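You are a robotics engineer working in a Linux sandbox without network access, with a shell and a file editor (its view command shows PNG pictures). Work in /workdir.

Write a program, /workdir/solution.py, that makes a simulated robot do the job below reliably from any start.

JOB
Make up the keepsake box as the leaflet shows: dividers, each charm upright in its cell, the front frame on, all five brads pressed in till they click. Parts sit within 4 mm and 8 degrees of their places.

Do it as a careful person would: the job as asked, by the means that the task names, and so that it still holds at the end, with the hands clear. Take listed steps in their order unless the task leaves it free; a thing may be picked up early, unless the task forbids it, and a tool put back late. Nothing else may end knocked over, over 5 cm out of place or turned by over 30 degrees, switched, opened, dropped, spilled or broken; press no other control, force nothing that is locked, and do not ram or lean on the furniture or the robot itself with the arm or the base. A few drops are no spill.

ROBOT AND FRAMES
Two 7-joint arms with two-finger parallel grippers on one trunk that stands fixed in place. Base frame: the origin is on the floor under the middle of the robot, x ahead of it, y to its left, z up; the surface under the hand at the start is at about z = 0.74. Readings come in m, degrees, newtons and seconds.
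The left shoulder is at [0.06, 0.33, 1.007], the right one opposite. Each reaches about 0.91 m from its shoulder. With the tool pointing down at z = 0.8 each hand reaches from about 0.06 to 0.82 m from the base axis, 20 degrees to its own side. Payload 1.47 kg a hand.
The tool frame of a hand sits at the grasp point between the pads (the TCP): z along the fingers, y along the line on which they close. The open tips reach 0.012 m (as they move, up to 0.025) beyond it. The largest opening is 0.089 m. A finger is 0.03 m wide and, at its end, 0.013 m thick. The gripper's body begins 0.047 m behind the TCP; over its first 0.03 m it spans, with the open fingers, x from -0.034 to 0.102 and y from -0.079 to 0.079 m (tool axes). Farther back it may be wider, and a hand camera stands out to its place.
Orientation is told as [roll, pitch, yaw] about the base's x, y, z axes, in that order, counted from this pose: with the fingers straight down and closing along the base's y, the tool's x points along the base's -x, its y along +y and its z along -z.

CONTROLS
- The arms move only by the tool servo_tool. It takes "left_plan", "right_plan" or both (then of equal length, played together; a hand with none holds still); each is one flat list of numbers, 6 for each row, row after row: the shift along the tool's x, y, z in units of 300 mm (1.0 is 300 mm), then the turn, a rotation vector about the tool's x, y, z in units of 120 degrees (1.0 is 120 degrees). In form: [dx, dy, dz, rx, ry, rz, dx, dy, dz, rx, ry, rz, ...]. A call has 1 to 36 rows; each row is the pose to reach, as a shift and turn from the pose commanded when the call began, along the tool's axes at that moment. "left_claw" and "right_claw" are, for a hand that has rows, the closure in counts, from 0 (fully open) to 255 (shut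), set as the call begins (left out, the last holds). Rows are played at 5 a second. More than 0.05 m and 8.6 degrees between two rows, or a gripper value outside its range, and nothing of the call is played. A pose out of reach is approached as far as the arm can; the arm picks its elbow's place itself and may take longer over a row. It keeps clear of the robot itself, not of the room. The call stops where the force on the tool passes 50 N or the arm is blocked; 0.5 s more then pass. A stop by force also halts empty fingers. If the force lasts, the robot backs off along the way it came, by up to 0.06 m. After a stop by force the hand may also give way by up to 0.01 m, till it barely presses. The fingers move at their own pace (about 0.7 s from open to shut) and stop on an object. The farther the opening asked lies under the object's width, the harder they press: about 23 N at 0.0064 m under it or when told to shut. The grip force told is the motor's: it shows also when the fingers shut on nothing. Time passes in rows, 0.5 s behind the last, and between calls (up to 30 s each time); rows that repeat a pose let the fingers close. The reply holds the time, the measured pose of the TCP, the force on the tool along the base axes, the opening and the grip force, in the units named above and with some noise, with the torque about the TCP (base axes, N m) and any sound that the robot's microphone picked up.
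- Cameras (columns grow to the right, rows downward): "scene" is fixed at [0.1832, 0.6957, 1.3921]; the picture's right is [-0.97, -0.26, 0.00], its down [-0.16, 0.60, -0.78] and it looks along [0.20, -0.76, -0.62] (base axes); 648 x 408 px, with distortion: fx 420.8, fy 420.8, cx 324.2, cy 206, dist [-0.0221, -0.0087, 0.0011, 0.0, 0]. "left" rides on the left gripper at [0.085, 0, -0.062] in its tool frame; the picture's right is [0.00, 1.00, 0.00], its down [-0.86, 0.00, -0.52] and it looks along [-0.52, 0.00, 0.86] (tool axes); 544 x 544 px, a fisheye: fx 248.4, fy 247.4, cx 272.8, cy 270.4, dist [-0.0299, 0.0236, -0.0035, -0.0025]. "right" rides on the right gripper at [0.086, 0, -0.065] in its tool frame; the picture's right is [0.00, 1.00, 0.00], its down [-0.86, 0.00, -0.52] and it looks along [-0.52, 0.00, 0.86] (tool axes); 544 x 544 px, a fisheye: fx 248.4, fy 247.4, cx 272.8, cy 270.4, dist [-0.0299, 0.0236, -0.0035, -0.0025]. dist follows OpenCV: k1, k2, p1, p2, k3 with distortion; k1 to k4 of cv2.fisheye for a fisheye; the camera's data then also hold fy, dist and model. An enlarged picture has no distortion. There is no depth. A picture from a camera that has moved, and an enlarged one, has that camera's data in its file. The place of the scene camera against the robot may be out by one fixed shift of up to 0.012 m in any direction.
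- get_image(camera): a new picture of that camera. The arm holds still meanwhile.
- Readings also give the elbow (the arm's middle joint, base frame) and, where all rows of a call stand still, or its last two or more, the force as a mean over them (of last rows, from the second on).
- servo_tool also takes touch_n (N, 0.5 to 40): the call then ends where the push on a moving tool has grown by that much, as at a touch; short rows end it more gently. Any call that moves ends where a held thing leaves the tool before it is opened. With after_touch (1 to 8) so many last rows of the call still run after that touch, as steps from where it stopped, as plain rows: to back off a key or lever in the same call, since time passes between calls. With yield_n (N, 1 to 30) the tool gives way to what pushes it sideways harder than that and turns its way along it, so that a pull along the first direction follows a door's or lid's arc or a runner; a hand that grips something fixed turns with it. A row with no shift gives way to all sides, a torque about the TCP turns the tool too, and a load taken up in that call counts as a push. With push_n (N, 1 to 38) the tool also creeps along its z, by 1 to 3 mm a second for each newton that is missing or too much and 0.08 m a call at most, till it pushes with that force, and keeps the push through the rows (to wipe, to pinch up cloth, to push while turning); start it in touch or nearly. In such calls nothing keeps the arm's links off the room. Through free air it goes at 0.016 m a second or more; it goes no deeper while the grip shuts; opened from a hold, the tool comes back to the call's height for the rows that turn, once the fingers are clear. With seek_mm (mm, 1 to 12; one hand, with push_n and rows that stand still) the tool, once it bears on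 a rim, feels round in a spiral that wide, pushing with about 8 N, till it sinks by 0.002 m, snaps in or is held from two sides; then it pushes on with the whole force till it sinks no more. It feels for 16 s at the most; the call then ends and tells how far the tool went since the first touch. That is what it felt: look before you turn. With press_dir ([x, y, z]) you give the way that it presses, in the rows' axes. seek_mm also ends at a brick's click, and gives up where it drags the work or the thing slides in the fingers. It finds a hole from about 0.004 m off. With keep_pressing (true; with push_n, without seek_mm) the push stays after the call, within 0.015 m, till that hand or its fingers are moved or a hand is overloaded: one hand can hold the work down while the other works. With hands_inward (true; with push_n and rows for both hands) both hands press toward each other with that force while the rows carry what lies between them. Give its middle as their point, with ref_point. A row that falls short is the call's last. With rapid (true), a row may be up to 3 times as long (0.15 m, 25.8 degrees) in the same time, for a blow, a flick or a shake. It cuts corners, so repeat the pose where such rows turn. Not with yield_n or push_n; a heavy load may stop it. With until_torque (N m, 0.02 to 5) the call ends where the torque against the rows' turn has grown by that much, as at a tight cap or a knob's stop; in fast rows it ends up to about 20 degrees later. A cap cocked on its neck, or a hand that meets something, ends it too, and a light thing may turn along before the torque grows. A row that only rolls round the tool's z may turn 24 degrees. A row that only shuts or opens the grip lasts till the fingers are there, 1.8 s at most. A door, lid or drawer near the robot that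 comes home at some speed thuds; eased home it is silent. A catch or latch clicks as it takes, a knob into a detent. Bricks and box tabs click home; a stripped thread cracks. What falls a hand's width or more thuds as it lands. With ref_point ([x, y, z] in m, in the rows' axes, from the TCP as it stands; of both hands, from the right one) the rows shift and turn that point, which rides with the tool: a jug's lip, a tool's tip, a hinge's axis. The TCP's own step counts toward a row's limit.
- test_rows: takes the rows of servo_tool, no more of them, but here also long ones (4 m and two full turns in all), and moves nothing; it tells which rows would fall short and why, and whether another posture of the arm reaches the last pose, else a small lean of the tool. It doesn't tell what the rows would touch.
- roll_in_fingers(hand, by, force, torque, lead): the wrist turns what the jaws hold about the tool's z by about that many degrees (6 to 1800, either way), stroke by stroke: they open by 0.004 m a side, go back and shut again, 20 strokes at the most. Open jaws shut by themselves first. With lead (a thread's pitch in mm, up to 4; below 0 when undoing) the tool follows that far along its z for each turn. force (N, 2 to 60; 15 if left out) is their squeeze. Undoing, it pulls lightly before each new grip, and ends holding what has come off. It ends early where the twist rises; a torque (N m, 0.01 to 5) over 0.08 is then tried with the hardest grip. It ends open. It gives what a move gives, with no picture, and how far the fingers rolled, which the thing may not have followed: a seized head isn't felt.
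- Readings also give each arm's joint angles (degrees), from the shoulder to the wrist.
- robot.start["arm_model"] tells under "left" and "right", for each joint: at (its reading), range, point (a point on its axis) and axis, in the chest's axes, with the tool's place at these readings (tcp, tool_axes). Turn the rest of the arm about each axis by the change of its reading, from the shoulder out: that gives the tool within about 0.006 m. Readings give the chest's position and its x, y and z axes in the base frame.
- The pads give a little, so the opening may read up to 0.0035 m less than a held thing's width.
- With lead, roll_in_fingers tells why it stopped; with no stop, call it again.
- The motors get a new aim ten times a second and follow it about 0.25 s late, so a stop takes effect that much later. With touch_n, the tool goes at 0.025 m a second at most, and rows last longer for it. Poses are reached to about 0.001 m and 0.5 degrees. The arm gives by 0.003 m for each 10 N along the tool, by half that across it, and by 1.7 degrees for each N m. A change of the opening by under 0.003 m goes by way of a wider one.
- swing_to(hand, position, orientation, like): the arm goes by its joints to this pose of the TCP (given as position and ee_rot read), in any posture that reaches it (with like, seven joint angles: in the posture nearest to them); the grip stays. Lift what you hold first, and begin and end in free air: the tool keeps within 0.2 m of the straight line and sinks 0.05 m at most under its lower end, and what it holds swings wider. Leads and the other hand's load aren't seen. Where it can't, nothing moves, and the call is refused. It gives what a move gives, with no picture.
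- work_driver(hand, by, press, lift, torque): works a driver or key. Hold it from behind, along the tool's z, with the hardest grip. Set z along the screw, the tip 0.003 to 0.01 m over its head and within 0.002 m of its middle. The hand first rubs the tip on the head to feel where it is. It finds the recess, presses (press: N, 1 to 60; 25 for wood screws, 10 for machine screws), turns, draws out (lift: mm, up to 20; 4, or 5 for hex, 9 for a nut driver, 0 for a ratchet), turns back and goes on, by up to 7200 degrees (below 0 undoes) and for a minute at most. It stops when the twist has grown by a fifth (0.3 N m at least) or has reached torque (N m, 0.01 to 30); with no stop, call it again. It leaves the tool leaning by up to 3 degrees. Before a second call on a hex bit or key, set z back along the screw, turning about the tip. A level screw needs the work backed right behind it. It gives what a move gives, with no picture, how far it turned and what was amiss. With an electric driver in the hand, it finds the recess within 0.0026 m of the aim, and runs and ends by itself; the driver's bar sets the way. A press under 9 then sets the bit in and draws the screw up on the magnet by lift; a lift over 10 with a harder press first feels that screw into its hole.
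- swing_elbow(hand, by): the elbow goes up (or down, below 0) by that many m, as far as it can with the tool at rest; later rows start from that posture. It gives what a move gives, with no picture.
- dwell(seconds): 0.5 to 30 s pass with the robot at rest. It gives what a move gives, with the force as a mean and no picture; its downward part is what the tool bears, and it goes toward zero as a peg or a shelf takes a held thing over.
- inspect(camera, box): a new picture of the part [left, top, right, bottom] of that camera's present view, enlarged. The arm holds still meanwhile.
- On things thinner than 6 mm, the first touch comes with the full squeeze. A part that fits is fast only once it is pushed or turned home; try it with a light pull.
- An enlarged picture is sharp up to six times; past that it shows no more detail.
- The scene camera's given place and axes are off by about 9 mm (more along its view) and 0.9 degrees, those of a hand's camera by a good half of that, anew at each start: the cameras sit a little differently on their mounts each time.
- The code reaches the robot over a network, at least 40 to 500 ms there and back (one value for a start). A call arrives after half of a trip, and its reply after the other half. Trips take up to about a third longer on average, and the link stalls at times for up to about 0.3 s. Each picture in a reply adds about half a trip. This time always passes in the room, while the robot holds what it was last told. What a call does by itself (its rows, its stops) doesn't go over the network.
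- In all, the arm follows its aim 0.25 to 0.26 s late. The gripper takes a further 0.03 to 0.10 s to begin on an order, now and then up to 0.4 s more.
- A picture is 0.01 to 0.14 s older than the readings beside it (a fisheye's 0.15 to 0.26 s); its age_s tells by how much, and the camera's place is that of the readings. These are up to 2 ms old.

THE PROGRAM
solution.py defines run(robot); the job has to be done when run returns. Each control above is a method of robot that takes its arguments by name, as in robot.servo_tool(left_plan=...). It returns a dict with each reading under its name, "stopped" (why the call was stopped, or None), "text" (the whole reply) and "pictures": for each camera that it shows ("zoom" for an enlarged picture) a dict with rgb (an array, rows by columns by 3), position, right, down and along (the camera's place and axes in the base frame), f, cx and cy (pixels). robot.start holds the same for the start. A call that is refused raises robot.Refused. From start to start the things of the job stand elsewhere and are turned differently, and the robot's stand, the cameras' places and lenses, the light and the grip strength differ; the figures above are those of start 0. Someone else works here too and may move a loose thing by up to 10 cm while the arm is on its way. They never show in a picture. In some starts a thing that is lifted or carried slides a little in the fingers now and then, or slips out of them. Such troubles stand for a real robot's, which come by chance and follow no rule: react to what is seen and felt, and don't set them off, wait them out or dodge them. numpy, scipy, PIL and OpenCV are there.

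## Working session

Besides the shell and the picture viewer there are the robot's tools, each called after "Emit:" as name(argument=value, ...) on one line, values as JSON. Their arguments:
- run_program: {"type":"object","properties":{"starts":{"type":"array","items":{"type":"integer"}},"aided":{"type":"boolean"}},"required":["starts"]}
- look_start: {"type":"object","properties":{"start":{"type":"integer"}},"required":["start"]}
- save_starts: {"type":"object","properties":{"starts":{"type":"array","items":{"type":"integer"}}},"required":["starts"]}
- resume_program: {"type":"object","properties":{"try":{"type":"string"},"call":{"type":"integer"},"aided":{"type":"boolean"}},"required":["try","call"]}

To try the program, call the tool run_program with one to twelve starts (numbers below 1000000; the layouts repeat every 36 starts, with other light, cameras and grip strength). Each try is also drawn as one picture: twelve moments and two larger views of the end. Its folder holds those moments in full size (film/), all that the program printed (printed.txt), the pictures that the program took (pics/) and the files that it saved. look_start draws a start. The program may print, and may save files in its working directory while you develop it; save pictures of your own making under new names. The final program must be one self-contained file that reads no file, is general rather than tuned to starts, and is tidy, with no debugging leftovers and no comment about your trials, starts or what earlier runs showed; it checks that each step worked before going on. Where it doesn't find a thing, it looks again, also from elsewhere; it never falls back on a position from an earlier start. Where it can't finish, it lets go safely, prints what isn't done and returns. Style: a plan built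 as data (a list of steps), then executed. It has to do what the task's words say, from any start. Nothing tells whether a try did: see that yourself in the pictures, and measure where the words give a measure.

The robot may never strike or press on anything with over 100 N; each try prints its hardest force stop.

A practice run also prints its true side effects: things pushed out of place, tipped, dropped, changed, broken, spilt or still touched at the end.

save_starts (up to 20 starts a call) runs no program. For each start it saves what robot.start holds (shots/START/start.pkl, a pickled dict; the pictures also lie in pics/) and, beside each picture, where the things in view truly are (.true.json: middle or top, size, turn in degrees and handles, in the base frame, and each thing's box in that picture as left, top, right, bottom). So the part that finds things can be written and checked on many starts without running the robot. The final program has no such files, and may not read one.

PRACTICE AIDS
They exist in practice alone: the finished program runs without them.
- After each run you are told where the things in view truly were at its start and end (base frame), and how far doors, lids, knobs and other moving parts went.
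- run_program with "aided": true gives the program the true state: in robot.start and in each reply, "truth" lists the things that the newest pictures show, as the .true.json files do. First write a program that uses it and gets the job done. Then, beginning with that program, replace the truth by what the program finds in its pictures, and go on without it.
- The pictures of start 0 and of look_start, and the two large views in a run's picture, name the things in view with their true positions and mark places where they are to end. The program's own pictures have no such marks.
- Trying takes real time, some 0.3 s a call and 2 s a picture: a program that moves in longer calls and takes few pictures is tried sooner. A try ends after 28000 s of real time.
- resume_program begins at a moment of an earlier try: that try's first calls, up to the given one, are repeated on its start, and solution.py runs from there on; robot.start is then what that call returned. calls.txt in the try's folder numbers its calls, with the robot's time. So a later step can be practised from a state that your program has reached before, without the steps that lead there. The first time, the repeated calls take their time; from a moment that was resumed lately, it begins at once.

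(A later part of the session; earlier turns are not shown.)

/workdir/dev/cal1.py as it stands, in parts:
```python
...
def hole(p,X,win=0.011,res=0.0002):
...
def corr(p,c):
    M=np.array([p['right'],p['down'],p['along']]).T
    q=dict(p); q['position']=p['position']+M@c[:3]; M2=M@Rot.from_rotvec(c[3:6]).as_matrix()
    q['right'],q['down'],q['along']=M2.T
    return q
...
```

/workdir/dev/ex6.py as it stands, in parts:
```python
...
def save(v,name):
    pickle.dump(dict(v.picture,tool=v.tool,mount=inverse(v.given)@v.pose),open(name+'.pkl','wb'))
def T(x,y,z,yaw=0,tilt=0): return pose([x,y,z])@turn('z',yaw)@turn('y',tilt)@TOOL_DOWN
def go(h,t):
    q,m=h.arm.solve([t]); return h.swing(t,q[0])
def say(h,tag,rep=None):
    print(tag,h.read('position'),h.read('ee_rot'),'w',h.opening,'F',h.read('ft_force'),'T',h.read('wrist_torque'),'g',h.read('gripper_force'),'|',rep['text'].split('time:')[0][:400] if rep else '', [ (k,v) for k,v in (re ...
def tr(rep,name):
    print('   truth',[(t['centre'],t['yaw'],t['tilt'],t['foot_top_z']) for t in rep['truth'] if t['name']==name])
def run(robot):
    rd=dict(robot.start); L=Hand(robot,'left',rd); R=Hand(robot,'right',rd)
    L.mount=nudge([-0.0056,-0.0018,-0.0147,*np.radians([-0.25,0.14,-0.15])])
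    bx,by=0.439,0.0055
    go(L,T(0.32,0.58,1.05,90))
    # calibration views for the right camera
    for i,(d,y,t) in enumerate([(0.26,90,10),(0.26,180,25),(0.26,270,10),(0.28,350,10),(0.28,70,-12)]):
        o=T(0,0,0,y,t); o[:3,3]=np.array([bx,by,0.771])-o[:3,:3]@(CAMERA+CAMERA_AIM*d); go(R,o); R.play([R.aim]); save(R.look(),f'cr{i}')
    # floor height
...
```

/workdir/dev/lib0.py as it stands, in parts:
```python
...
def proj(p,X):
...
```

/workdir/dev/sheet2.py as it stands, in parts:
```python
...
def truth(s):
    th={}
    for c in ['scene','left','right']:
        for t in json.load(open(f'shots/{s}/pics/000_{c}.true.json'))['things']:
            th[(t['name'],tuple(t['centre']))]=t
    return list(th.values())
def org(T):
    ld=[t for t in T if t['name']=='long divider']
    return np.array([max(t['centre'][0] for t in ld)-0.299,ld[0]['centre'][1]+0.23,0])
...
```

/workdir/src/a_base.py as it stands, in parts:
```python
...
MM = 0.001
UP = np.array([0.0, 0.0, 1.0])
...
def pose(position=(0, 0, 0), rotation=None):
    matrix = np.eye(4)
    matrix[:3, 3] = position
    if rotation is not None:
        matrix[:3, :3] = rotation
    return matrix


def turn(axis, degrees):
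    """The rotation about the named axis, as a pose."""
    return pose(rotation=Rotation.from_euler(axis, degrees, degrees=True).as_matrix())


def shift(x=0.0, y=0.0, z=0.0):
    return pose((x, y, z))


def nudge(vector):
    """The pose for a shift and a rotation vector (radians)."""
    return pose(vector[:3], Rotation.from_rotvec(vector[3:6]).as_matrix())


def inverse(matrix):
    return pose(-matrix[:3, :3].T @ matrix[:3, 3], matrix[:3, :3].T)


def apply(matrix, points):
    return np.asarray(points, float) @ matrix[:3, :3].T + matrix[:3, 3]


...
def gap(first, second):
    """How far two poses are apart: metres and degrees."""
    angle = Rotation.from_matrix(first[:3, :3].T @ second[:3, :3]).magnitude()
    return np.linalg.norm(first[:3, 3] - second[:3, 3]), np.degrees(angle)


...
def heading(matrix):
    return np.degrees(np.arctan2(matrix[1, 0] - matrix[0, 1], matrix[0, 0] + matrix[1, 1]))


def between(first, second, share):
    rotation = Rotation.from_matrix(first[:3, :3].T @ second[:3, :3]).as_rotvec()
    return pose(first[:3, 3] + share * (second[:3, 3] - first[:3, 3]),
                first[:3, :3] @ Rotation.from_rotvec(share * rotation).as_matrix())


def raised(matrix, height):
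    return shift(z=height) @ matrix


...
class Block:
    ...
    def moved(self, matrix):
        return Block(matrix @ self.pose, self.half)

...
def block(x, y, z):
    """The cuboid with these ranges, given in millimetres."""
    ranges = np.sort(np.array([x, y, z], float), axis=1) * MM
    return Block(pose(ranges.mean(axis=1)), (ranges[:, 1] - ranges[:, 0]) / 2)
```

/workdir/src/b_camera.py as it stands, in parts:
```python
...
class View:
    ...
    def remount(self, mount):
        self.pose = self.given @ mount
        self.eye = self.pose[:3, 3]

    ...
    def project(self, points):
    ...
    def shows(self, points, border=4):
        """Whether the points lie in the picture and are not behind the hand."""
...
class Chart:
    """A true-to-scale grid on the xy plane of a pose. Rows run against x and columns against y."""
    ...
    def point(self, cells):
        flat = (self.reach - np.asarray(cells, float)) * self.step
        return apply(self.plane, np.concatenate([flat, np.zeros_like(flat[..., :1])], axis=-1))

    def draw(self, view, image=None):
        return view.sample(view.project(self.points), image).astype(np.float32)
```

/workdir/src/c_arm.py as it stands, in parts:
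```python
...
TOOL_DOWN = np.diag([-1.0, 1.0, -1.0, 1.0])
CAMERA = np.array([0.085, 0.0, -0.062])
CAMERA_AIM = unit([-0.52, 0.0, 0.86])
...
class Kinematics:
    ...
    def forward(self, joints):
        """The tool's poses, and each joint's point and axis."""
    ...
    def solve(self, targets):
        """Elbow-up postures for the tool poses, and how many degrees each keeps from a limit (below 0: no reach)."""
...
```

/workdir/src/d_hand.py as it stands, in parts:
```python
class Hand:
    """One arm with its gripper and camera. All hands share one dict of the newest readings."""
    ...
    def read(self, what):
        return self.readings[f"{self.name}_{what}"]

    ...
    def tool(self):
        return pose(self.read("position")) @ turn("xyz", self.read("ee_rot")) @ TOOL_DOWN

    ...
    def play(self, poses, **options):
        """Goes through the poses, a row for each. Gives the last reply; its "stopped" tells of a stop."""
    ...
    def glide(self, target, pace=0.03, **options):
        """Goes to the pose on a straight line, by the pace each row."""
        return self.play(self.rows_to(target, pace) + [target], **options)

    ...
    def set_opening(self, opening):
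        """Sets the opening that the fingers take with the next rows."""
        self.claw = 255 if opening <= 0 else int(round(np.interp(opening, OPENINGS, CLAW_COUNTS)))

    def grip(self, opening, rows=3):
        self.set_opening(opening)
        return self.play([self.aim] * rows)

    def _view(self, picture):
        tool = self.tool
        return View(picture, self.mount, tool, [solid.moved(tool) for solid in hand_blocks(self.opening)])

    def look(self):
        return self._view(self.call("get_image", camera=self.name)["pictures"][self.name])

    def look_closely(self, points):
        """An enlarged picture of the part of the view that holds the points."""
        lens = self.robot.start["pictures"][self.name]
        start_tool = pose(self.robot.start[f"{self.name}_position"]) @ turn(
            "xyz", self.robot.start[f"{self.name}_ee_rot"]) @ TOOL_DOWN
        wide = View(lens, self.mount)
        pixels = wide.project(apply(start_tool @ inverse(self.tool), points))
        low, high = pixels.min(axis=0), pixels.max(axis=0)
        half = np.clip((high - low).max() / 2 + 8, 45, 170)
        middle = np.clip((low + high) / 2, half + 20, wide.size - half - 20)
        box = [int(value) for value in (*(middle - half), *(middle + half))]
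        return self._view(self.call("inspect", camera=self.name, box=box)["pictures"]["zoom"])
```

View /workdir/view/a.png

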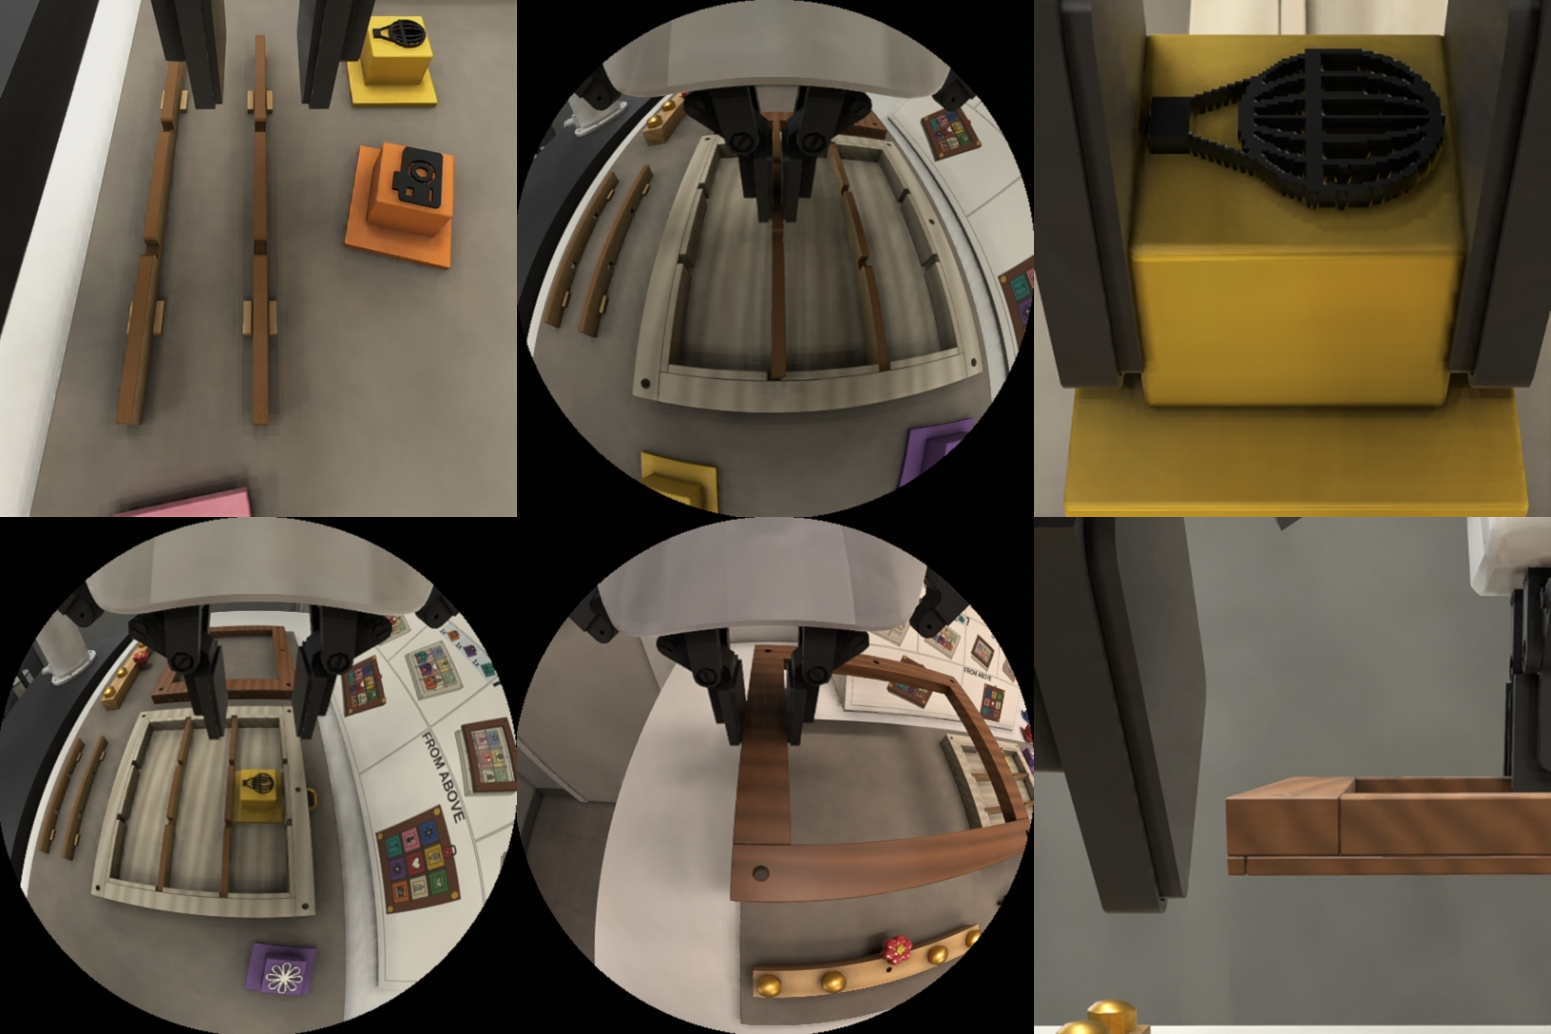

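```bash
cd /workdir; python3 - <<'E'
import sys; sys.path.insert(0,'dev')
from cal1 import *
np.set_printoptions(precision=4,suppress=True)
H=np.array([[0.439+a,0.005+b,0.771] for a,b in [(0.0818,0.0938),(0.0818,0),(0.0818,-0.0938),(-0.0818,0.0938),(-0.0818,-0.0938)]])
P=[pickle.load(open(f'runs/009_start0/cr{i}.pkl','rb')) for i in range(5)]
c=np.zeros(6)
for it in range(4):
    obs=[]
    for k,p in enumerate(P):
        q=corr(p,c)
        for j,X in enumerate(H):
            try: Y,con,r=hole(q,X,0.009 if it==0 else 0.007)
            except Exception: continue
            if con>0.4 and 0.0015<r<0.003: obs.append((k,j,proj(q,Y)[0],r))
    def f(x):
        Q=[corr(p,x[:6]) for p in P]; Hh=x[6:].reshape(-1,3)
        return np.concatenate([(proj(Q[k],Hh[j])[0]-uv) for k,j,uv,r in obs])
    s=least_squares(f,np.r_[c,H.ravel()],loss='soft_l1',f_scale=0.3,x_scale=0.001)
    c=s.x[:6];H=s.x[6:].reshape(-1,3)
print(len(obs),'rms',np.sqrt(np.mean(s.fun**2)),np.round(c[:3]*1000,2),np.round(np.degrees(c[3:]),3)); print(H, H[[0,2,3,4]].mean(0))
np.save('dev/c0r.npy',c)
E
python3 - <<'E'
s=open('/workdir/dev/ex6.py').read()
head=s[:s.index('def run(')]
open('/workdir/dev/exh.py','w').write(head)
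E
cat > dev/ex7.py <<'E'
def snd(rep): return [l for l in rep['text'].split('\n') if not l.startswith(('left_','right_','chest','time','left joints','right joints'))]
def run(robot):
    st=pickle.load(open('/workdir/shots/0/start.pkl','rb')) if 'arm_model' not in robot.start else robot.start
    rd=dict(st); rd.update(robot.start); L=Hand(robot,'left',rd); R=Hand(robot,'right',rd); L.claw=255
    bx,by=0.4385,0.005
    go(R,T(0.32,-0.55,1.05,90))
    L.glide(T(bx,by+0.093,0.88,0)); L.glide(T(bx,by+0.093,0.81,0),0.015)
    rep=L.glide(T(bx,by+0.093,0.785,0),0.002,touch_n=3); say(L,'touch'); print(snd(rep)); save(L.look(),'f0'); tr(rd,'front frame')
    rep=L.play([L.aim]*5,push_n=8,seek_mm=2); say(L,'seek'); print(snd(rep)); save(L.look(),'f1'); tr(rd,'front frame')
    L.grip(0.032); L.glide(raised(L.aim,0.1)); save(L.look(),'f2'); tr(rd,'front frame')
    for k,(y0,hx,hy,tilt) in enumerate([(0.152,-0.0818,0.0938,0),(0.199,0.0818,0.0938,-30)]):
        def G(x,y,z):  # head bottom at z
            return pose([x,y,z+0.0012+np.sin(np.radians(abs(tilt)))*0.015])@turn('z',0)@turn('y',tilt)@TOOL_DOWN@shift(x=0,z=-0.0253)@ (np.eye(4))
        L.set_opening(0.03)
        g=pose([0.281,y0,0.7714+0.005])@turn('z',90)@turn('y',tilt)@TOOL_DOWN@shift(x=0.0 if tilt==0 else 0.0,z=-0.0253+0.004) if tilt==0 else pose([0.281,y0,0.7714+0.005])@turn('z',90)@turn('y',tilt)@TOOL_DOWN@shift(x=-0.008*np.sign(tilt)*-1,z=-0.0253+0.001)
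        go(L,raised(g,0.06)); L.play([L.aim]); L.glide(g,0.01,touch_n=3); say(L,'at'); L.grip(0); say(L,'grip')
        off=shift(bx+hx-0.281,by+hy-y0,0)
        L.glide(raised(g,0.06),0.008); say(L,'lift'); save(L.look_closely([L.tool[:3,3]-[0,0,0.03]]),f'b{k}')
        L.glide(raised(off@g,0.06)); L.glide(raised(off@g,0.036),0.01)
        rep=L.glide(raised(off@g,0.011),0.002,touch_n=3); say(L,'touch'); print(snd(rep), 'rel',L.tool[2,3]-g[2,3])
        down=(L.tool[:3,:3].T@-UP).tolist()
        rep=L.play([L.aim]*5,push_n=25,seek_mm=2,press_dir=down); say(L,'seek'); print(snd(rep),'rel',L.tool[2,3]-g[2,3])
        save(L.look_closely([L.tool[:3,3]-[0,0,0.03]]),f'bi{k}')
        L.grip(0.026); L.glide(raised(L.aim,0.05)); L.look(); tr(rd,'brass brad')
        L.set_opening(0); L.glide(T(bx+hx,by+hy,0.83,90)); L.grip(0)
        rep=L.glide(T(bx+hx,by+hy,0.80,90),0.002,touch_n=3); say(L,'top'); print(snd(rep))
        rep=L.play([L.aim]*8,push_n=30); say(L,'press'); print(snd(rep))
        L.glide(raised(L.aim,0.05)); L.look(); tr(rd,'brass brad')
E
cat src/a_base.py src/b_camera.py src/c_arm.py src/d_hand.py dev/exh.py dev/ex7.py | sed 's/self.robot.start\["pictures"\]\[self.name\]/ST["pictures"][self.name]/; s/self.robot.start\[f/ST[f/g' > solution.py; echo "ST=pickle.load(open('/workdir/shots/0/start.pkl','rb'))" >> solution.py; tail -2 runs/009_start0/calls.txt
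```

```text
24 rms 0.09697624035535508 [ 1.61 -2.04 -5.13] [ 0.127  0.138 -0.009]
[[ 0.5212  0.0998  0.7716]
 [ 0.5215  0.005   0.7713]
 [ 0.5215 -0.0897  0.7711]
 [ 0.3562  0.0997  0.7711]
 [ 0.3562 -0.0898  0.7708]] [0.4388 0.005  0.7711]
72 115.6 s get_image
73 115.8 s inspect
```

Emit:
resume_program(try="runs/009_start0", call=73, aided=true)

```text
start 0: the program ran to its end; ended at 217 s after 50 calls; force stops 0; side effects: none; picture: runs/010_start0/film.png
truly, at the start (base frame, m): long divider middle [0.299, -0.23, 0.756], turned -90.0 degrees; long divider middle [0.257, -0.23, 0.756], turned -90.0 degrees; short divider middle [0.299, 0.005, 0.756], turned -90.0 degrees; short divider middle [0.257, 0.005, 0.756], turned -90.0 degrees; blue snowflake mount middle [0.657, -0.338, 0.753], turned -46.0 degrees; yellow balloon mount middle [0.365, -0.155, 0.762], turned -90.0 degrees; green bird mount middle [0.496, -0.438, 0.753], turned 26.0 degrees; pink cat mount middle [0.279, -0.363, 0.76], turned 101.0 degrees; red heart mount middle [0.583, -0.25, 0.758], turned 154.0 degrees; cream birdcage mount middle [0.447, -0.326, 0.762], turned -92.0 degrees; teal key mount middle [0.385, -0.431, 0.753], turned 43.0 degrees; purple flower mount middle [0.505, -0.142, 0.762], turned 170.0 degrees; orange camera mount middle [0.359, -0.234, 0.762], turned 76.0 degrees; front frame middle [0.443, 0.248, 0.757], turned -90.0 degrees; brass brad middle [0.281, 0.34, 0.766], turned -90.0 degrees; brass brad middle [0.281, 0.293, 0.766], turned -90.0 degrees
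truly, at the end (base frame, m): long divider middle [0.466, 0.004, 0.761], turned -90.0 degrees; long divider middle [0.417, 0.003, 0.761], turned -90.0 degrees; short divider middle [0.299, 0.005, 0.756], turned -90.0 degrees; short divider middle [0.257, 0.005, 0.756], turned -90.0 degrees; blue snowflake mount middle [0.657, -0.338, 0.753], turned -46.0 degrees; yellow balloon mount middle [0.49, 0.005, 0.767], turned -92.0 degrees; green bird mount middle [0.496, -0.438, 0.753], turned 26.0 degrees; pink cat mount middle [0.279, -0.364, 0.76], turned 100.0 degrees; red heart mount middle [0.583, -0.25, 0.758], turned 154.0 degrees; cream birdcage mount middle [0.447, -0.326, 0.762], turned -92.0 degrees; teal key mount middle [0.385, -0.431, 0.753], turned 43.0 degrees; purple flower mount middle [0.505, -0.142, 0.762], turned 170.0 degrees; orange camera mount middle [0.359, -0.234, 0.762], turned 76.0 degrees; front frame middle [0.441, 0.003, 0.774], turned -90.0 degrees; brass brad middle [0.281, 0.34, 0.766], turned -90.0 degrees; brass brad middle [0.281, 0.293, 0.766], turned -90.0 degrees
s asked; the commanded pose now lies on the row's line, as far along as the tool got"] rel 0.031399999999999983
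seek [0.3559, 0.0984, 0.8073] [-0.1, 0.2, 91.2] w 0.018 F [-1.4, 0.6, 0.8] T [0.02, -0.03, 0.01] g 23.4 |  []
['the left tool went since the first touch: [-0.0012, 0.0, -0.0218]', 'heard: snap', 'stopped in row 5 (left hand): it sank and bears again, or is held from two sides; the commanded pose is now the measured one'] rel 0.009600000000000053
   truth [([0.281, 0.34, 0.766], -90.0, 0, [0.751, 0.781]), ([0.281, 0.293, 0.766], -90.0, 0, [0.751, 0.781])]
top [0.3573, 0.0985, 0.8181] [0.0, 0.1, 90.3] w 0.0002 F [-0.3, -0.1, 0.7] T [0.0, 0.01, -0.03] g 18.7 |  []
["stopped in row 8 (left hand): the force on the tool changed by as much as was asked; the commanded pose now lies on the row's line, as far along as the tool got"]
press [0.3586, 0.0972, 0.8174] [-0.2, 0.3, 90.3] w 0.0002 F [-8.6, 6.9, 29.6] T [0.18, 0.29, -0.01] g 17.2 |  []
[]
   truth [([0.281, 0.34, 0.766], -90.0, 0, [0.751, 0.781]), ([0.281, 0.293, 0.766], -90.0, 0, [0.751, 0.781])]
at [0.2809, 0.1946, 0.7991] [-0.1, -30.2, 89.9] w 0.0299 F [-0.6, -0.6, -0.7] T [0.02, -0.02, -0.02] g 0.1 |  []
grip [0.2806, 0.1946, 0.7993] [-0.1, -30.1, 89.9] w 0.0176 F [0.2, 0.6, -0.4] T [0.01, 0.0, 0.0] g 23.2 |  []
lift [0.2809, 0.1933, 0.8621] [-0.2, -30.1, 89.9] w 0.0176 F [0.2, 0.1, 0.3] T [-0.01, -0.02, 0.02] g 22.5 |  []
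touch [0.5203, 0.0934, 0.8129] [-0.2, -30.2, 89.9] w 0.0176 F [1.0, 1.0, 0.1] T [0.02, 0.0, 0.0] g 23.0 |  []
[] rel 0.011455582688038146
seek [0.521, 0.0936, 0.8113] [0.3, -29.9, 89.8] w 0.0176 F [-0.8, 0.7, 0.5] T [0.0, -0.03, 0.04] g 23.0 |  []
['the left tool went since the first touch: [0.0004, 0.0001, -0.0005]', 'stopped in row 5 (left hand): it sank and bears again, or is held from two sides; the commanded pose is now the measured one'] rel 0.009855582688038211
   truth [([0.281, 0.34, 0.766], -90.0, 0, [0.751, 0.781]), ([0.281, 0.293, 0.766], -90.0, 0, [0.751, 0.781])]
top [0.5214, 0.0987, 0.8179] [0.2, 0.0, 89.8] w 0.0 F [-0.4, 0.2, 1.1] T [0.02, 0.04, 0.0] g 17.5 |  []
['heard: snap', "stopped in row 7 (left hand): the force on the tool changed by as much as was asked; the commanded pose now lies on the row's line, as far along as the tool got"]
press [0.5233, 0.098, 0.8173] [-0.3, 0.1, 89.7] w 0.0 F [-10.3, 5.0, 29.4] T [0.13, 0.25, -0.02] g 16.8 |  []
[]
   truth [([0.281, 0.34, 0.766], -90.0, 0, [0.751, 0.781]), ([0.281, 0.293, 0.766], -90.0, 0, [0.751, 0.781])]
```

```bash
cd /workdir; cat $(ls -d runs/* | tail -1)/printed.txt | cut -c1-500
```

```text
touch [0.4397, 0.0987, 0.8001] [-0.6, 0.2, -0.1] w 0.0236 F [-1.4, -0.4, 0.9] T [-0.18, 0.11, -0.01] g 22.7 |  []
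["stopped in row 8 (left hand): the force on the tool changed by as much as was asked; the commanded pose now lies on the row's line, as far along as the tool got"]
   truth [([0.439, 0.005, 0.774], -90.0, 0, [0.766, 0.782])]
seek [0.4394, 0.097, 0.7982] [-0.1, -0.1, 1.0] w 0.0236 F [2.6, 3.3, 6.8] T [0.11, 0.16, -0.08] g 23.4 |  []
['the left tool went since the first touch: [-0.0002, -0.0016, -0.0017]']
   truth [([0.441, 0.003, 0.774], -89.0, 0, [0.766, 0.782])]
   truth [([0.441, 0.003, 0.774], -89.0, 0, [0.766, 0.782])]
at [0.282, 0.152, 0.7986] [0.0, -0.2, 89.9] w 0.0302 F [-0.8, 0.4, -0.4] T [-0.01, -0.01, 0.0] g 0.1 |  []
grip [0.2818, 0.152, 0.7985] [0.0, -0.2, 89.9] w 0.0177 F [-1.6, 0.1, -0.2] T [-0.04, 0.0, 0.0] g 23.3 |  []
lift [0.2812, 0.152, 0.8589] [-0.1, -0.2, 89.9] w 0.0177 F [0.3, 0.8, -0.6] T [0.02, 0.0, -0.02] g 23.1 |  []
touch [0.3568, 0.0991, 0.8291] [0.0, -0.2, 89.9] w 0.0177 F [-0.6, -0.2, 0.0] T [0.01, -0.03, 0.01] g 23.1 |  []
["stopped in row 4 (left hand): the force on the tool changed by as much as was asked; the commanded pose now lies on the row's line, as far along as the tool got"] rel 0.031399999999999983
seek [0.3559, 0.0984, 0.8073] [-0.1, 0.2, 91.2] w 0.018 F [-1.4, 0.6, 0.8] T [0.02, -0.03, 0.01] g 23.4 |  []
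['the left tool went since the first touch: [-0.0012, 0.0, -0.0218]', 'heard: snap', 'stopped in row 5 (left hand): it sank and bears again, or is held from two sides; the commanded pose is now the measured one'] rel 0.009600000000000053
   truth [([0.281, 0.34, 0.766], -90.0, 0, [0.751, 0.781]), ([0.281, 0.293, 0.766], -90.0, 0, [0.751, 0.781])]
top [0.3573, 0.0985, 0.8181] [0.0, 0.1, 90.3] w 0.0002 F [-0.3, -0.1, 0.7] T [0.0, 0.01, -0.03] g 18.7 |  []
["stopped in row 8 (left hand): the force on the tool changed by as much as was asked; the commanded pose now lies on the row's line, as far along as the tool got"]
press [0.3586, 0.0972, 0.8174] [-0.2, 0.3, 90.3] w 0.0002 F [-8.6, 6.9, 29.6] T [0.18, 0.29, -0.01] g 17.2 |  []
[]
   truth [([0.281, 0.34, 0.766], -90.0, 0, [0.751, 0.781]), ([0.281, 0.293, 0.766], -90.0, 0, [0.751, 0.781])]
at [0.2809, 0.1946, 0.7991] [-0.1, -30.2, 89.9] w 0.0299 F [-0.6, -0.6, -0.7] T [0.02, -0.02, -0.02] g 0.1 |  []
grip [0.2806, 0.1946, 0.7993] [-0.1, -30.1, 89.9] w 0.0176 F [0.2, 0.6, -0.4] T [0.01, 0.0, 0.0] g 23.2 |  []
lift [0.2809, 0.1933, 0.8621] [-0.2, -30.1, 89.9] w 0.0176 F [0.2, 0.1, 0.3] T [-0.01, -0.02, 0.02] g 22.5 |  []
touch [0.5203, 0.0934, 0.8129] [-0.2, -30.2, 89.9] w 0.0176 F [1.0, 1.0, 0.1] T [0.02, 0.0, 0.0] g 23.0 |  []
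[] rel 0.011455582688038146
seek [0.521, 0.0936, 0.8113] [0.3, -29.9, 89.8] w 0.0176 F [-0.8, 0.7, 0.5] T [0.0, -0.03, 0.04] g 23.0 |  []
['the left tool went since the first touch: [0.0004, 0.0001, -0.0005]', 'stopped in row 5 (left hand): it sank and bears again, or is held from two sides; the commanded pose is now the measured one'] rel 0.009855582688038211
   truth [([0.281, 0.34, 0.766], -90.0, 0, [0.751, 0.781]), ([0.281, 0.293, 0.766], -90.0, 0, [0.751, 0.781])]
top [0.5214, 0.0987, 0.8179] [0.2, 0.0, 89.8] w 0.0 F [-0.4, 0.2, 1.1] T [0.02, 0.04, 0.0] g 17.5 |  []
['heard: snap', "stopped in row 7 (left hand): the force on the tool changed by as much as was asked; the commanded pose now lies on the row's line, as far along as the tool got"]
press [0.5233, 0.098, 0.8173] [-0.3, 0.1, 89.7] w 0.0 F [-10.3, 5.0, 29.4] T [0.13, 0.25, -0.02] g 16.8 |  []
[]
   truth [([0.281, 0.34, 0.766], -90.0, 0, [0.751, 0.781]), ([0.281, 0.293, 0.766], -90.0, 0, [0.751, 0.781])]
```

```bash
cd /workdir; cat > dev/cal2.py <<'E'
import sys; sys.path.insert(0,'dev')
from cal1 import *
np.set_printoptions(precision=4,suppress=True,linewidth=150)
H0=np.array([[0.439+a,0.005+b,0.770] for a,b in [(0.0818,0.0938),(0.0818,0),(0.0818,-0.0938),(-0.0818,0.0938),(-0.0818,-0.0938)]])
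def corr2(p,c):
    q=corr(p,c[:6]); q['f']=p['f']*(1+c[6]); q['fy']=p.get('fy',p['f'])*(1+c[6]+c[7]); q['cx']=p['cx']+c[8]*p['f']; q['cy']=p['cy']+c[9]*p['f']
    if 'dist' in p: q['dist']=[p['dist'][0]+c[10]]+list(p['dist'][1:])
    return q
for name,P,c0 in [('L',[pickle.load(open(f'runs/006_start0/cl{i}.pkl','rb')) for i in range(7)],np.load('dev/c0.npy')),('Lz',[pickle.load(open(f'runs/006_start0/cl{i}z.pkl','rb')) for i in range(7)],np.load('dev/c0.npy')),('R',[pickle.load(open(f'runs/009_start0/cr{i}.pkl','rb')) for i in range(5)],np.load('dev/c0r.npy'))]:
    obs=[]
    for k,p in enumerate(P):
        q=corr(p,c0)
        for j,X in enumerate(H0):
            try: Y,con,r=hole(q,X,0.007)
            except Exception: continue
            if con>0.4 and 0.0015<r<0.003: obs.append((k,j,proj(q,Y)[0],r))
    for free in [[],[6],[6,7],[6,7,8,9],[6,7,8,9,10]]:
        idx=list(range(6))+free
        def f(x):
            c=np.zeros(11); c[idx]=x[:len(idx)]
            Q=[corr2(p,c) for p in P]; Hh=x[len(idx):].reshape(-1,3)
            return np.concatenate([(proj(Q[k],Hh[j])[0]-uv) for k,j,uv,r in obs])
        s=least_squares(f,np.r_[c0,np.zeros(len(free)),H0.ravel()],x_scale=0.001)
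        H=s.x[len(idx):].reshape(-1,3)
        print(name,len(obs),'rms %.3f'%np.sqrt(np.mean(s.fun**2)),np.round(s.x[:3]*1000,2),np.round(np.degrees(s.x[3:6]),2),s.x[6:len(idx)],'ctr',H[[0,2,3,4]].mean(0),'pitch',(H[0,0]+H[2,0]-H[3,0]-H[4,0])/2,(H[0,1]-H[2,1]+H[3,1]-H[4,1])/2)
E
python3 dev/cal2.py 2>&1 | cut -c1-200
```

```text
L 35 rms 0.088 [ -5.54  -1.74 -14.62] [-0.29  0.18 -0.17] [] ctr [0.4391 0.0056 0.7707] pitch 0.16328824539825595 0.1873573608327242
L 35 rms 0.085 [ -5.6   -1.98 -14.51] [-0.33  0.2  -0.18] [0.0064] ctr [0.4391 0.0056 0.7705] pitch 0.1621932923119535 0.1860908185765397
L 35 rms 0.085 [ -5.61  -1.88 -14.65] [-0.32  0.19 -0.18] [ 0.006  -0.0002] ctr [0.4391 0.0056 0.7705] pitch 0.16234075188797042 0.18626441863650284
L 35 rms 0.079 [ -5.89  -2.55 -14.28] [ 0.43 -0.48 -0.08] [-0.0002 -0.0002 -0.0122 -0.0145] ctr [0.4391 0.0056 0.7706] pitch 0.16322817470485956 0.18724983617506863
L 35 rms 0.078 [ -5.83  -2.4  -15.69] [ 0.49 -0.3  -0.09] [ 0.0003 -0.     -0.009  -0.0151  0.0209] ctr [0.4391 0.0055 0.7707] pitch 0.16328232491132016 0.1873107362707806
Lz 35 rms 0.198 [ -5.65  -1.91 -14.67] [-0.2   0.09 -0.11] [] ctr [0.439  0.0056 0.7705] pitch 0.16352350282501235 0.18742397592489568
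Lz 35 rms 0.197 [ -5.67  -1.98 -14.56] [-0.22  0.1  -0.11] [0.0015] ctr [0.439  0.0056 0.7705] pitch 0.16324673155970695 0.18710457811608489
Lz 35 rms 0.197 [ -5.67  -2.14 -14.32] [-0.24  0.1  -0.11] [0.0021 0.0003] ctr [0.439  0.0056 0.7704] pitch 0.16303125756291026 0.1868510455098668
Lz 35 rms 0.194 [ -5.72  -2.28 -13.94] [-0.14  0.04 -0.09] [-0.0007  0.0006 -0.0012 -0.0023] ctr [0.439  0.0055 0.7705] pitch 0.1632492867764561 0.18708401027710458
Lz 35 rms 0.194 [ -5.72  -2.28 -13.94] [-0.14  0.04 -0.09] [-0.0007  0.0006 -0.0012 -0.0023 14.1202] ctr [0.439  0.0055 0.7705] pitch 0.16324928659231241 0.18708401005726535
R 24 rms 0.097 [ 1.61 -2.04 -4.87] [ 0.13  0.14 -0.01] [] ctr [0.4388 0.005  0.7711] pitch 0.16495723805820364 0.18937562476070918
R 24 rms 0.096 [ 1.61 -2.17 -5.23] [0.1  0.13 0.02] [0.0029] ctr [0.4388 0.005  0.7711] pitch 0.16467664656307027 0.18906117300643385
R 24 rms 0.096 [ 1.6  -1.99 -4.86] [0.13 0.14 0.  ] [ 0.0018 -0.0004] ctr [0.4388 0.005  0.7711] pitch 0.1646691803301449 0.18904635484062798
R 24 rms 0.096 [ 1.53 -2.26 -4.76] [ 0.39  0.06 -0.  ] [-0.0001 -0.0002 -0.0016 -0.0051] ctr [0.4388 0.005  0.7712] pitch 0.16492674213883932 0.18935422382027078
R 24 rms 0.093 [ 1.77 -2.5  -0.17] [ 0.25  0.43 -0.02] [ 0.0004  0.      0.0055 -0.0037 -0.0351] ctr [0.4388 0.005  0.7712] pitch 0.1632324649816123 0.18743383083516296
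```

```bash
cd /workdir; cat > src/e_shapes.py <<'E'
# -------------------------------------------------------------------------------------------------------------- the kit

BOX_TOP, BOX_FLOOR, SLOT_TOP = 21 * MM, 5 * MM, 19 * MM
BOX_HALF = np.array([88.8, 100.8]) * MM
CELL_PITCH = np.array([48.9, 56.9]) * MM
HOLES = np.array([(81.8, 0), (81.8, 93.8), (81.8, -93.8), (-81.8, 93.8), (-81.8, -93.8)]) * MM
BOX_HOLES = np.column_stack([HOLES, np.full(5, BOX_TOP)])


def ring(outer, inner, z):
    """Four bars round a window; the half sizes and heights are in millimetres."""
    (x, y), (u, v) = outer, inner
    return [block((u, x), (-y, y), z), block((-u, -x), (-y, y), z), block((-u, u), (v, y), z), block((-u, u), (-v, -y), z)]


BOX_BLOCKS = ring(BOX_HALF / MM, (74.8, 86.8), (0, 21)) + ring((74.8, 86.8), (70.8, 82.8), (0, 19)) + [
    block((-75, 75), (-87, 87), (0, 5))]


E
cat > src/f_vision.py <<'E'
# ------------------------------------------------------------------------------------------------------------- seeing

def brightness(rgb):
    return np.log(rgb.astype(np.float32).mean(axis=-1) + 6)


def spot_box(view, height):
    """The rough pose of the box: a pale oblong on the dark mat. Gives the pose and how well it matches."""
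    chart = Chart(shift(view.eye[0] + 0.12, view.eye[1], height + BOX_TOP), 0.42, 3 * MM)
    seen = view.shows(chart.points)
    image = chart.draw(view, brightness(view.rgb))
    image = np.where(seen, image, np.median(image[seen])).astype(np.float32)
    patch = Chart(np.eye(4), 0.14, chart.step)
    best = (-1, None)
    for angle in range(-88, 90, 4):
        excess = (np.abs(apply(turn("z", -angle), patch.points)[..., :2]) - BOX_HALF).max(axis=-1)
        model = np.where(excess < 0, 1, 0).astype(np.float32)
        used = ((excess > -0.05) & (excess < 0.022)).astype(np.float32)
        score = np.nan_to_num(cv2.matchTemplate(image, model, cv2.TM_CCOEFF_NORMED, mask=used), posinf=0, neginf=0)
        score *= seen[patch.reach[0]:-patch.reach[0], patch.reach[1]:-patch.reach[1]]
        cell = np.unravel_index(score.argmax(), score.shape)
        if score[cell] > best[0]:
            best = (score[cell], shift(*chart.point(np.array(cell) + patch.reach)[:2], height) @ turn("z", angle))
    return best[1], best[0]


def hole_centre(view, plane, radius):
    """The pixel of the middle of a dark hole near the plane's origin, or None."""
    chart = Chart(plane, radius + 4 * MM, 0.2 * MM)
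    if not view.shows(chart.points[::10, ::10]).all():
        return None
    image = chart.draw(view).mean(axis=-1)
    cells = np.stack(np.indices(chart.shape), axis=-1)
    middle = chart.reach.astype(float)
    for _ in range(5):
        distance = np.linalg.norm(cells - middle, axis=-1) * chart.step
        wood = np.median(image[(distance > radius + 1.2 * MM) & (distance < radius + 2.4 * MM)])
        dark = np.percentile(image[distance < radius], 30)
        if dark > 0.8 * wood:
            return None
        weight = np.clip(((wood - image) / (wood - dark) - 0.25) / 0.4, 0, 1) * (distance < radius + 1.4 * MM)
        middle = (weight[..., None] * cells).sum(axis=(0, 1)) / weight.sum()
    found_radius = np.sqrt(weight.sum() / np.pi) * chart.step
    return view.project(chart.point(middle)) if 0.7 * radius < found_radius < 1.4 * radius else None


def spot_holes(view, guess, holes, radius, slack):
    """Finds a pattern of holes up to the slack from where the guess puts it. Gives {index: pixel}."""
    plane = guess @ shift(z=holes[0, 2])
    chart = Chart(plane, np.abs(holes[:, :2]).max() * 1.2 + slack + 0.01, 0.6 * MM)
    image = chart.draw(view, brightness(view.rgb))
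    size = 2 * int(radius / chart.step * 1.7) + 1
    closed = cv2.morphologyEx(image, cv2.MORPH_CLOSE, cv2.getStructuringElement(cv2.MORPH_ELLIPSE, (size, size)))
    spots = cv2.GaussianBlur(np.minimum(closed - image, 0.6), (0, 0), radius / chart.step * 0.6)
    spots = np.maximum(spots - cv2.blur(spots, (2 * size, 2 * size)), 0) * view.shows(chart.points)
    loose = cv2.dilate(spots, np.ones((3, 3), np.uint8))
    span = int(slack / chart.step)
    give = min(1.0, slack / 0.02)
    best = (-1, None)
    for scale, angle in itertools.product(1 + give * np.linspace(-0.09, 0.09, 13), give * np.linspace(-6, 6, 13)):
        cells = np.round(chart.reach - scale * apply(turn("z", angle), holes)[:, :2] / chart.step).astype(int)
        total = sum(np.sqrt(loose[row - span:row + span + 1, column - span:column + span + 1]) for row, column in cells)
        offset = np.unravel_index(total.argmax(), total.shape)
        if total[offset] > best[0]:
            best = (total[offset], cells + offset - span)
    found = {index: hole_centre(view, pose(chart.point(cell), plane[:3, :3]), radius) for index, cell in enumerate(best[1])}
    return {index: pixel for index, pixel in found.items() if pixel is not None}


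def fit_holes(sightings, guess, holes, doubt, mounted=False):
    """The pose of a pattern of holes from (view, {index: pixel}) pairs; with mounted, the camera's mount as well.

    Gives the pose, the mount and the typical misfit in metres."""
    first_mount = inverse(sightings[0][0].given) @ sightings[0][0].pose
    doubt = np.array([*doubt, *([0.012] * 3 + [0.02] * 3 if mounted else [])])

    def misfit(change):
        points = apply(guess @ nudge(change[:6] * doubt[:6]), holes)
        errors = []
        for view, found in sightings:
            if mounted:
                view.remount(first_mount @ nudge(change[6:] * doubt[6:]))
            for index, pixel in found.items():
                metres_a_pixel = np.linalg.norm(points[index] - view.eye) / view.focal[0]
                errors += list((view.project(points[index]) - pixel) * metres_a_pixel / (0.15 * MM))
        return np.array([*errors, *change])

    rough = least_squares(misfit, np.zeros(len(doubt))).x
    change = least_squares(misfit, rough, loss="cauchy", f_scale=3).x
    errors = misfit(change)[:-len(doubt)]
    mount = inverse(sightings[0][0].given) @ sightings[0][0].pose
    return guess @ nudge(change[:6] * doubt[:6]), mount, np.percentile(np.abs(errors), 75) * 0.15 * MM


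E
cat > src/g_room.py <<'E'
# ----------------------------------------------------------------------------------------------------- getting about

def furniture(box):
    """The table, the mat, the wall and the leaflet behind the box, with room to spare."""
    leaflet = block((0, 60), (-195, 255), (0, 305)).moved(shift(0.132, 0, -0.009) @ turn("y", 28))
    solids = [block((-240, 360), (-1500, 600), (-60, -9)), block((-211, 112), (-360, 362), (-9, 0)),
              block((350, 500), (-1500, 1500), (-60, 1500)), leaflet]
    return [solid.moved(box) for solid in solids]


def clearance(tools, balls, obstacles):
    """For each tool pose, the least distance of the balls that ride on it from the obstacles."""
    tools = np.asarray(tools)
    centres = np.einsum("nij,bj->nbi", tools[:, :3, :3], balls[:, :3]) + tools[:, None, :3, 3]
    least = np.full(len(tools), 1.0)
    for obstacle in obstacles:
        near = obstacle.distance(tools[:, :3, 3]) < np.minimum(least, 0.05) + 0.32
        if near.any():
            least[near] = np.minimum(least[near], (obstacle.distance(centres[near]) - balls[:, 3]).min(axis=1))
    return least


def attitudes(tilts, yaw_step=30):
    """Orientations of the tool: pointing down, leant by the tilts in all directions, and turned all round."""
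    leans = [turn("z", way) @ turn("y", tilt) @ turn("z", -way)
             for tilt in tilts for way in (range(0, 360, 45) if tilt else [0])]
    return [tilt @ turn("z", yaw) @ TOOL_DOWN for tilt in leans for yaw in range(0, 360, yaw_step)]


def aimed_at(point, attitude, distance):
    """The tool pose from which the camera looks straight at the point."""
    return pose(point - attitude[:3, :3] @ (CAMERA + CAMERA_AIM * distance), attitude[:3, :3])


def route(arm, start, goal, balls, obstacles, margin):
    """Rows that lead from one tool pose to another, in reach and clear of the obstacles; None if there are none."""
    ends, _ = arm.solve([start, goal])
    shares = np.linspace(0, 1, 41)
    poses = arm.forward(ends[0] + shares[:, None] * (ends[1] - ends[0]))[0]
    for end, weight in ((start, 1 - shares), (goal, shares)):
        error = Rotation.from_matrix(end[:3, :3] @ poses[int(weight[-1]) * 40, :3, :3].T).as_rotvec()
        poses[:, :3, :3] = Rotation.from_rotvec(weight[:, None] * error).as_matrix() @ poses[:, :3, :3]
    flat = np.array([start[:2, 3], goal[:2, 3]]) - arm.shoulder[:2]
    radius = np.interp(shares, (0, 1), np.linalg.norm(flat, axis=1))
    bearing = np.interp(shares, (0, 1), np.arctan2(flat[:, 1], flat[:, 0]))
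    height = np.interp(shares, (0, 1), (start[2, 3], goal[2, 3]))
    bulge = np.minimum(1, 5 * np.minimum(shares, 1 - shares))
    at_ends = clearance([start, goal], balls, obstacles)
    needed = np.minimum(margin, np.interp(shares, (0, 0.15, 0.85, 1), (at_ends[0], margin, margin, at_ends[1])) - 1 * MM)
    detours = itertools.product((0, 0.03, 0.07, 0.12, 0.2, -0.04, -0.1), (0, 0.015, 0.04, 0.08, 0.15))
    for inward, lift in sorted(detours, key=lambda detour: abs(detour[0]) + 3 * detour[1]):
        poses[:, 0, 3] = arm.shoulder[0] + (radius - inward * bulge) * np.cos(bearing)
        poses[:, 1, 3] = arm.shoulder[1] + (radius - inward * bulge) * np.sin(bearing)
        poses[:, 2, 3] = height + lift * bulge
        if (clearance(poses, balls, obstacles) >= needed).all() and (arm.solve(poses[3:-3:2])[1] > 0).all():
            return paced(poses)
    return None


def paced(poses, pace=0.038, turn_pace=7.8):
    """The same way in rows of even effort."""
    steps = [gap(a, b) for a, b in zip(poses, poses[1:])]
    effort = np.concatenate([[0], np.cumsum([max(distance / pace, angle / turn_pace, 1e-6) for distance, angle in steps])])
    places = np.interp(np.linspace(0, effort[-1], int(effort[-1]) + 2)[1:], effort, np.arange(len(poses)))
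    return [between(poses[int(place)], poses[min(int(place) + 1, len(poses) - 1)], place % 1) for place in places]


E
cat > dev/t_box.py <<'E'
import pickle,time,sys
exec(''.join(open(f'src/{n}.py').read() for n in ['a_base','b_camera','c_arm','d_hand','e_shapes','f_vision','g_room']))
sys.path.insert(0,'dev')
from sheet2 import truth,org
np.set_printoptions(precision=4,suppress=True,linewidth=150)
class Fake: pass
for s in range(36):
    d=pickle.load(open(f'shots/{s}/start.pkl','rb')); o=org(truth(s)); r=Fake(); r.start=d
    out=[]
    for h in ['left','right']:
        H=Hand(r,h,dict(d)); v=H._view(d['pictures'][h]); t=time.time()
        b,sc=spot_box(v,0.749); out.append(f"{h} {np.round((b[:2,3]-o[:2]-[0.4385,0.005])*1000)} {heading(b):.0f} {sc:.2f}")
        if h=='left': out.append(str(sorted(spot_holes(v,b,BOX_HOLES,2.3*MM,0.02))))
    print(s,*out,'%.1fs'%(time.time()-t))
E
python3 dev/t_box.py
```

```text
0 left [195. 275.] 0 0.43 [] right [-135. -410.] 0 0.51 2.1s
1 left [-1. -1.] 0 0.52 [3] right [-161. -402.] 0 0.56 1.8s
2 left [195. 222.] 88 0.49 [1, 3] right [-134. -412.] -88 0.51 2.5s
3 left [1. 3.] 0 0.54 [1, 3, 4] right [ 203. -413.] -88 0.52 2.1s
4 left [-4. 10.] 0 0.46 [0, 1, 2, 3, 4] right [ 210. -314.] -88 0.62 2.2s
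5 left [-143.  396.] -88 0.56 [0, 1, 3] right [-130. -418.] 88 0.49 2.0s
6 left [-5. -3.] 0 0.48 [0, 1, 2, 3, 4] right [-135. -426.] 88 0.57 1.9s
7 left [-12.  18.] 88 0.58 [1, 4] right [-127. -424.] 88 0.55 2.1s
8 left [200. 231.] -88 0.51 [2, 4] right [-143. -422.] 88 0.59 1.8s
9 left [-3.  1.] 0 0.50 [0, 1, 2, 3, 4] right [-131. -416.] -88 0.48 2.2s
10 left [-0.  0.] 0 0.65 [4] right [-137. -416.] 88 0.50 1.8s
11 left [197. 221.] 88 0.54 [3] right [ 204. -416.] -88 0.59 1.8s
12 left [-38.  -3.] 0 0.40 [2, 4] right [-164. -400.] 0 0.48 2.0s
13 left [-170.  376.] 0 0.55 [4] right [-364. -284.] 0 0.57 2.1s
14 left [-44.  17.] 88 0.47 [0, 4] right [-146. -412.] -88 0.57 2.2s
15 left [-39.   0.] 0 0.47 [1, 2] right [-139. -430.] -88 0.53 1.8s
16 left [-52.   5.] 0 0.45 [2] right [-358. -309.] 0 0.55 2.0s
17 left [-45.   4.] 0 0.45 [1, 2] right [ 200. -416.] 88 0.62 2.2s
18 left [0. 3.] 0 0.47 [2, 3, 4] right [-150. -401.] 0 0.50 2.5s
19 left [187. 131.] 4 0.41 [3] right [ 206. -421.] 88 0.61 2.5s
20 left [-44.  -3.] 0 0.47 [2] right [ 206. -419.] -88 0.61 2.1s
21 left [ 1. -4.] 0 0.46 [0, 1, 2, 3, 4] right [-135. -422.] -88 0.53 2.1s
22 left [ 3. -6.] 0 0.52 [0, 1, 2, 3, 4] right [ 214. -426.] -88 0.57 2.1s
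23 left [-1. -4.] 0 0.51 [0, 1, 2, 3, 4] right [-145. -415.] 0 0.54 2.1s
24 left [-0. -5.] 0 0.53 [1, 2, 3, 4] right [-6.  5.] 0 0.60 1.9s
25 left [-46.  -7.] 0 0.51 [] right [-136. -417.] 88 0.50 2.2s
26 left [-37.  -6.] 0 0.36 [2] right [ 227. -403.] 0 0.60 2.2s
27 left [-29.  -0.] 0 0.45 [1, 3] right [-168. -408.] 0 0.50 2.1s
28 left [-37.  -6.] 0 0.46 [2] right [-152. -413.] 0 0.47 2.0s
29 left [-34. -45.] 0 0.41 [4] right [-149. -463.] 0 0.53 1.9s
30 left [195. 228.] 88 0.41 [1, 3] right [ 233. -407.] 0 0.63 2.0s
31 left [-147.  379.] 0 0.47 [2] right [ 206. -421.] -88 0.60 1.7s
32 left [ 0. -1.] 0 0.62 [0, 1, 2, 3, 4] right [ 209. -418.] -88 0.62 1.8s
33 left [-6. -5.] 0 0.38 [0, 1, 2, 3, 4] right [ 188. -412.] 88 0.67 2.1s
34 left [-152.  392.] 0 0.54 [2] right [-3. -1.] 0 0.58 2.1s
35 left [ 3. -3.] 0 0.52 [0, 1, 2, 3, 4] right [ 193. -406.] 88 0.67 2.0s
```

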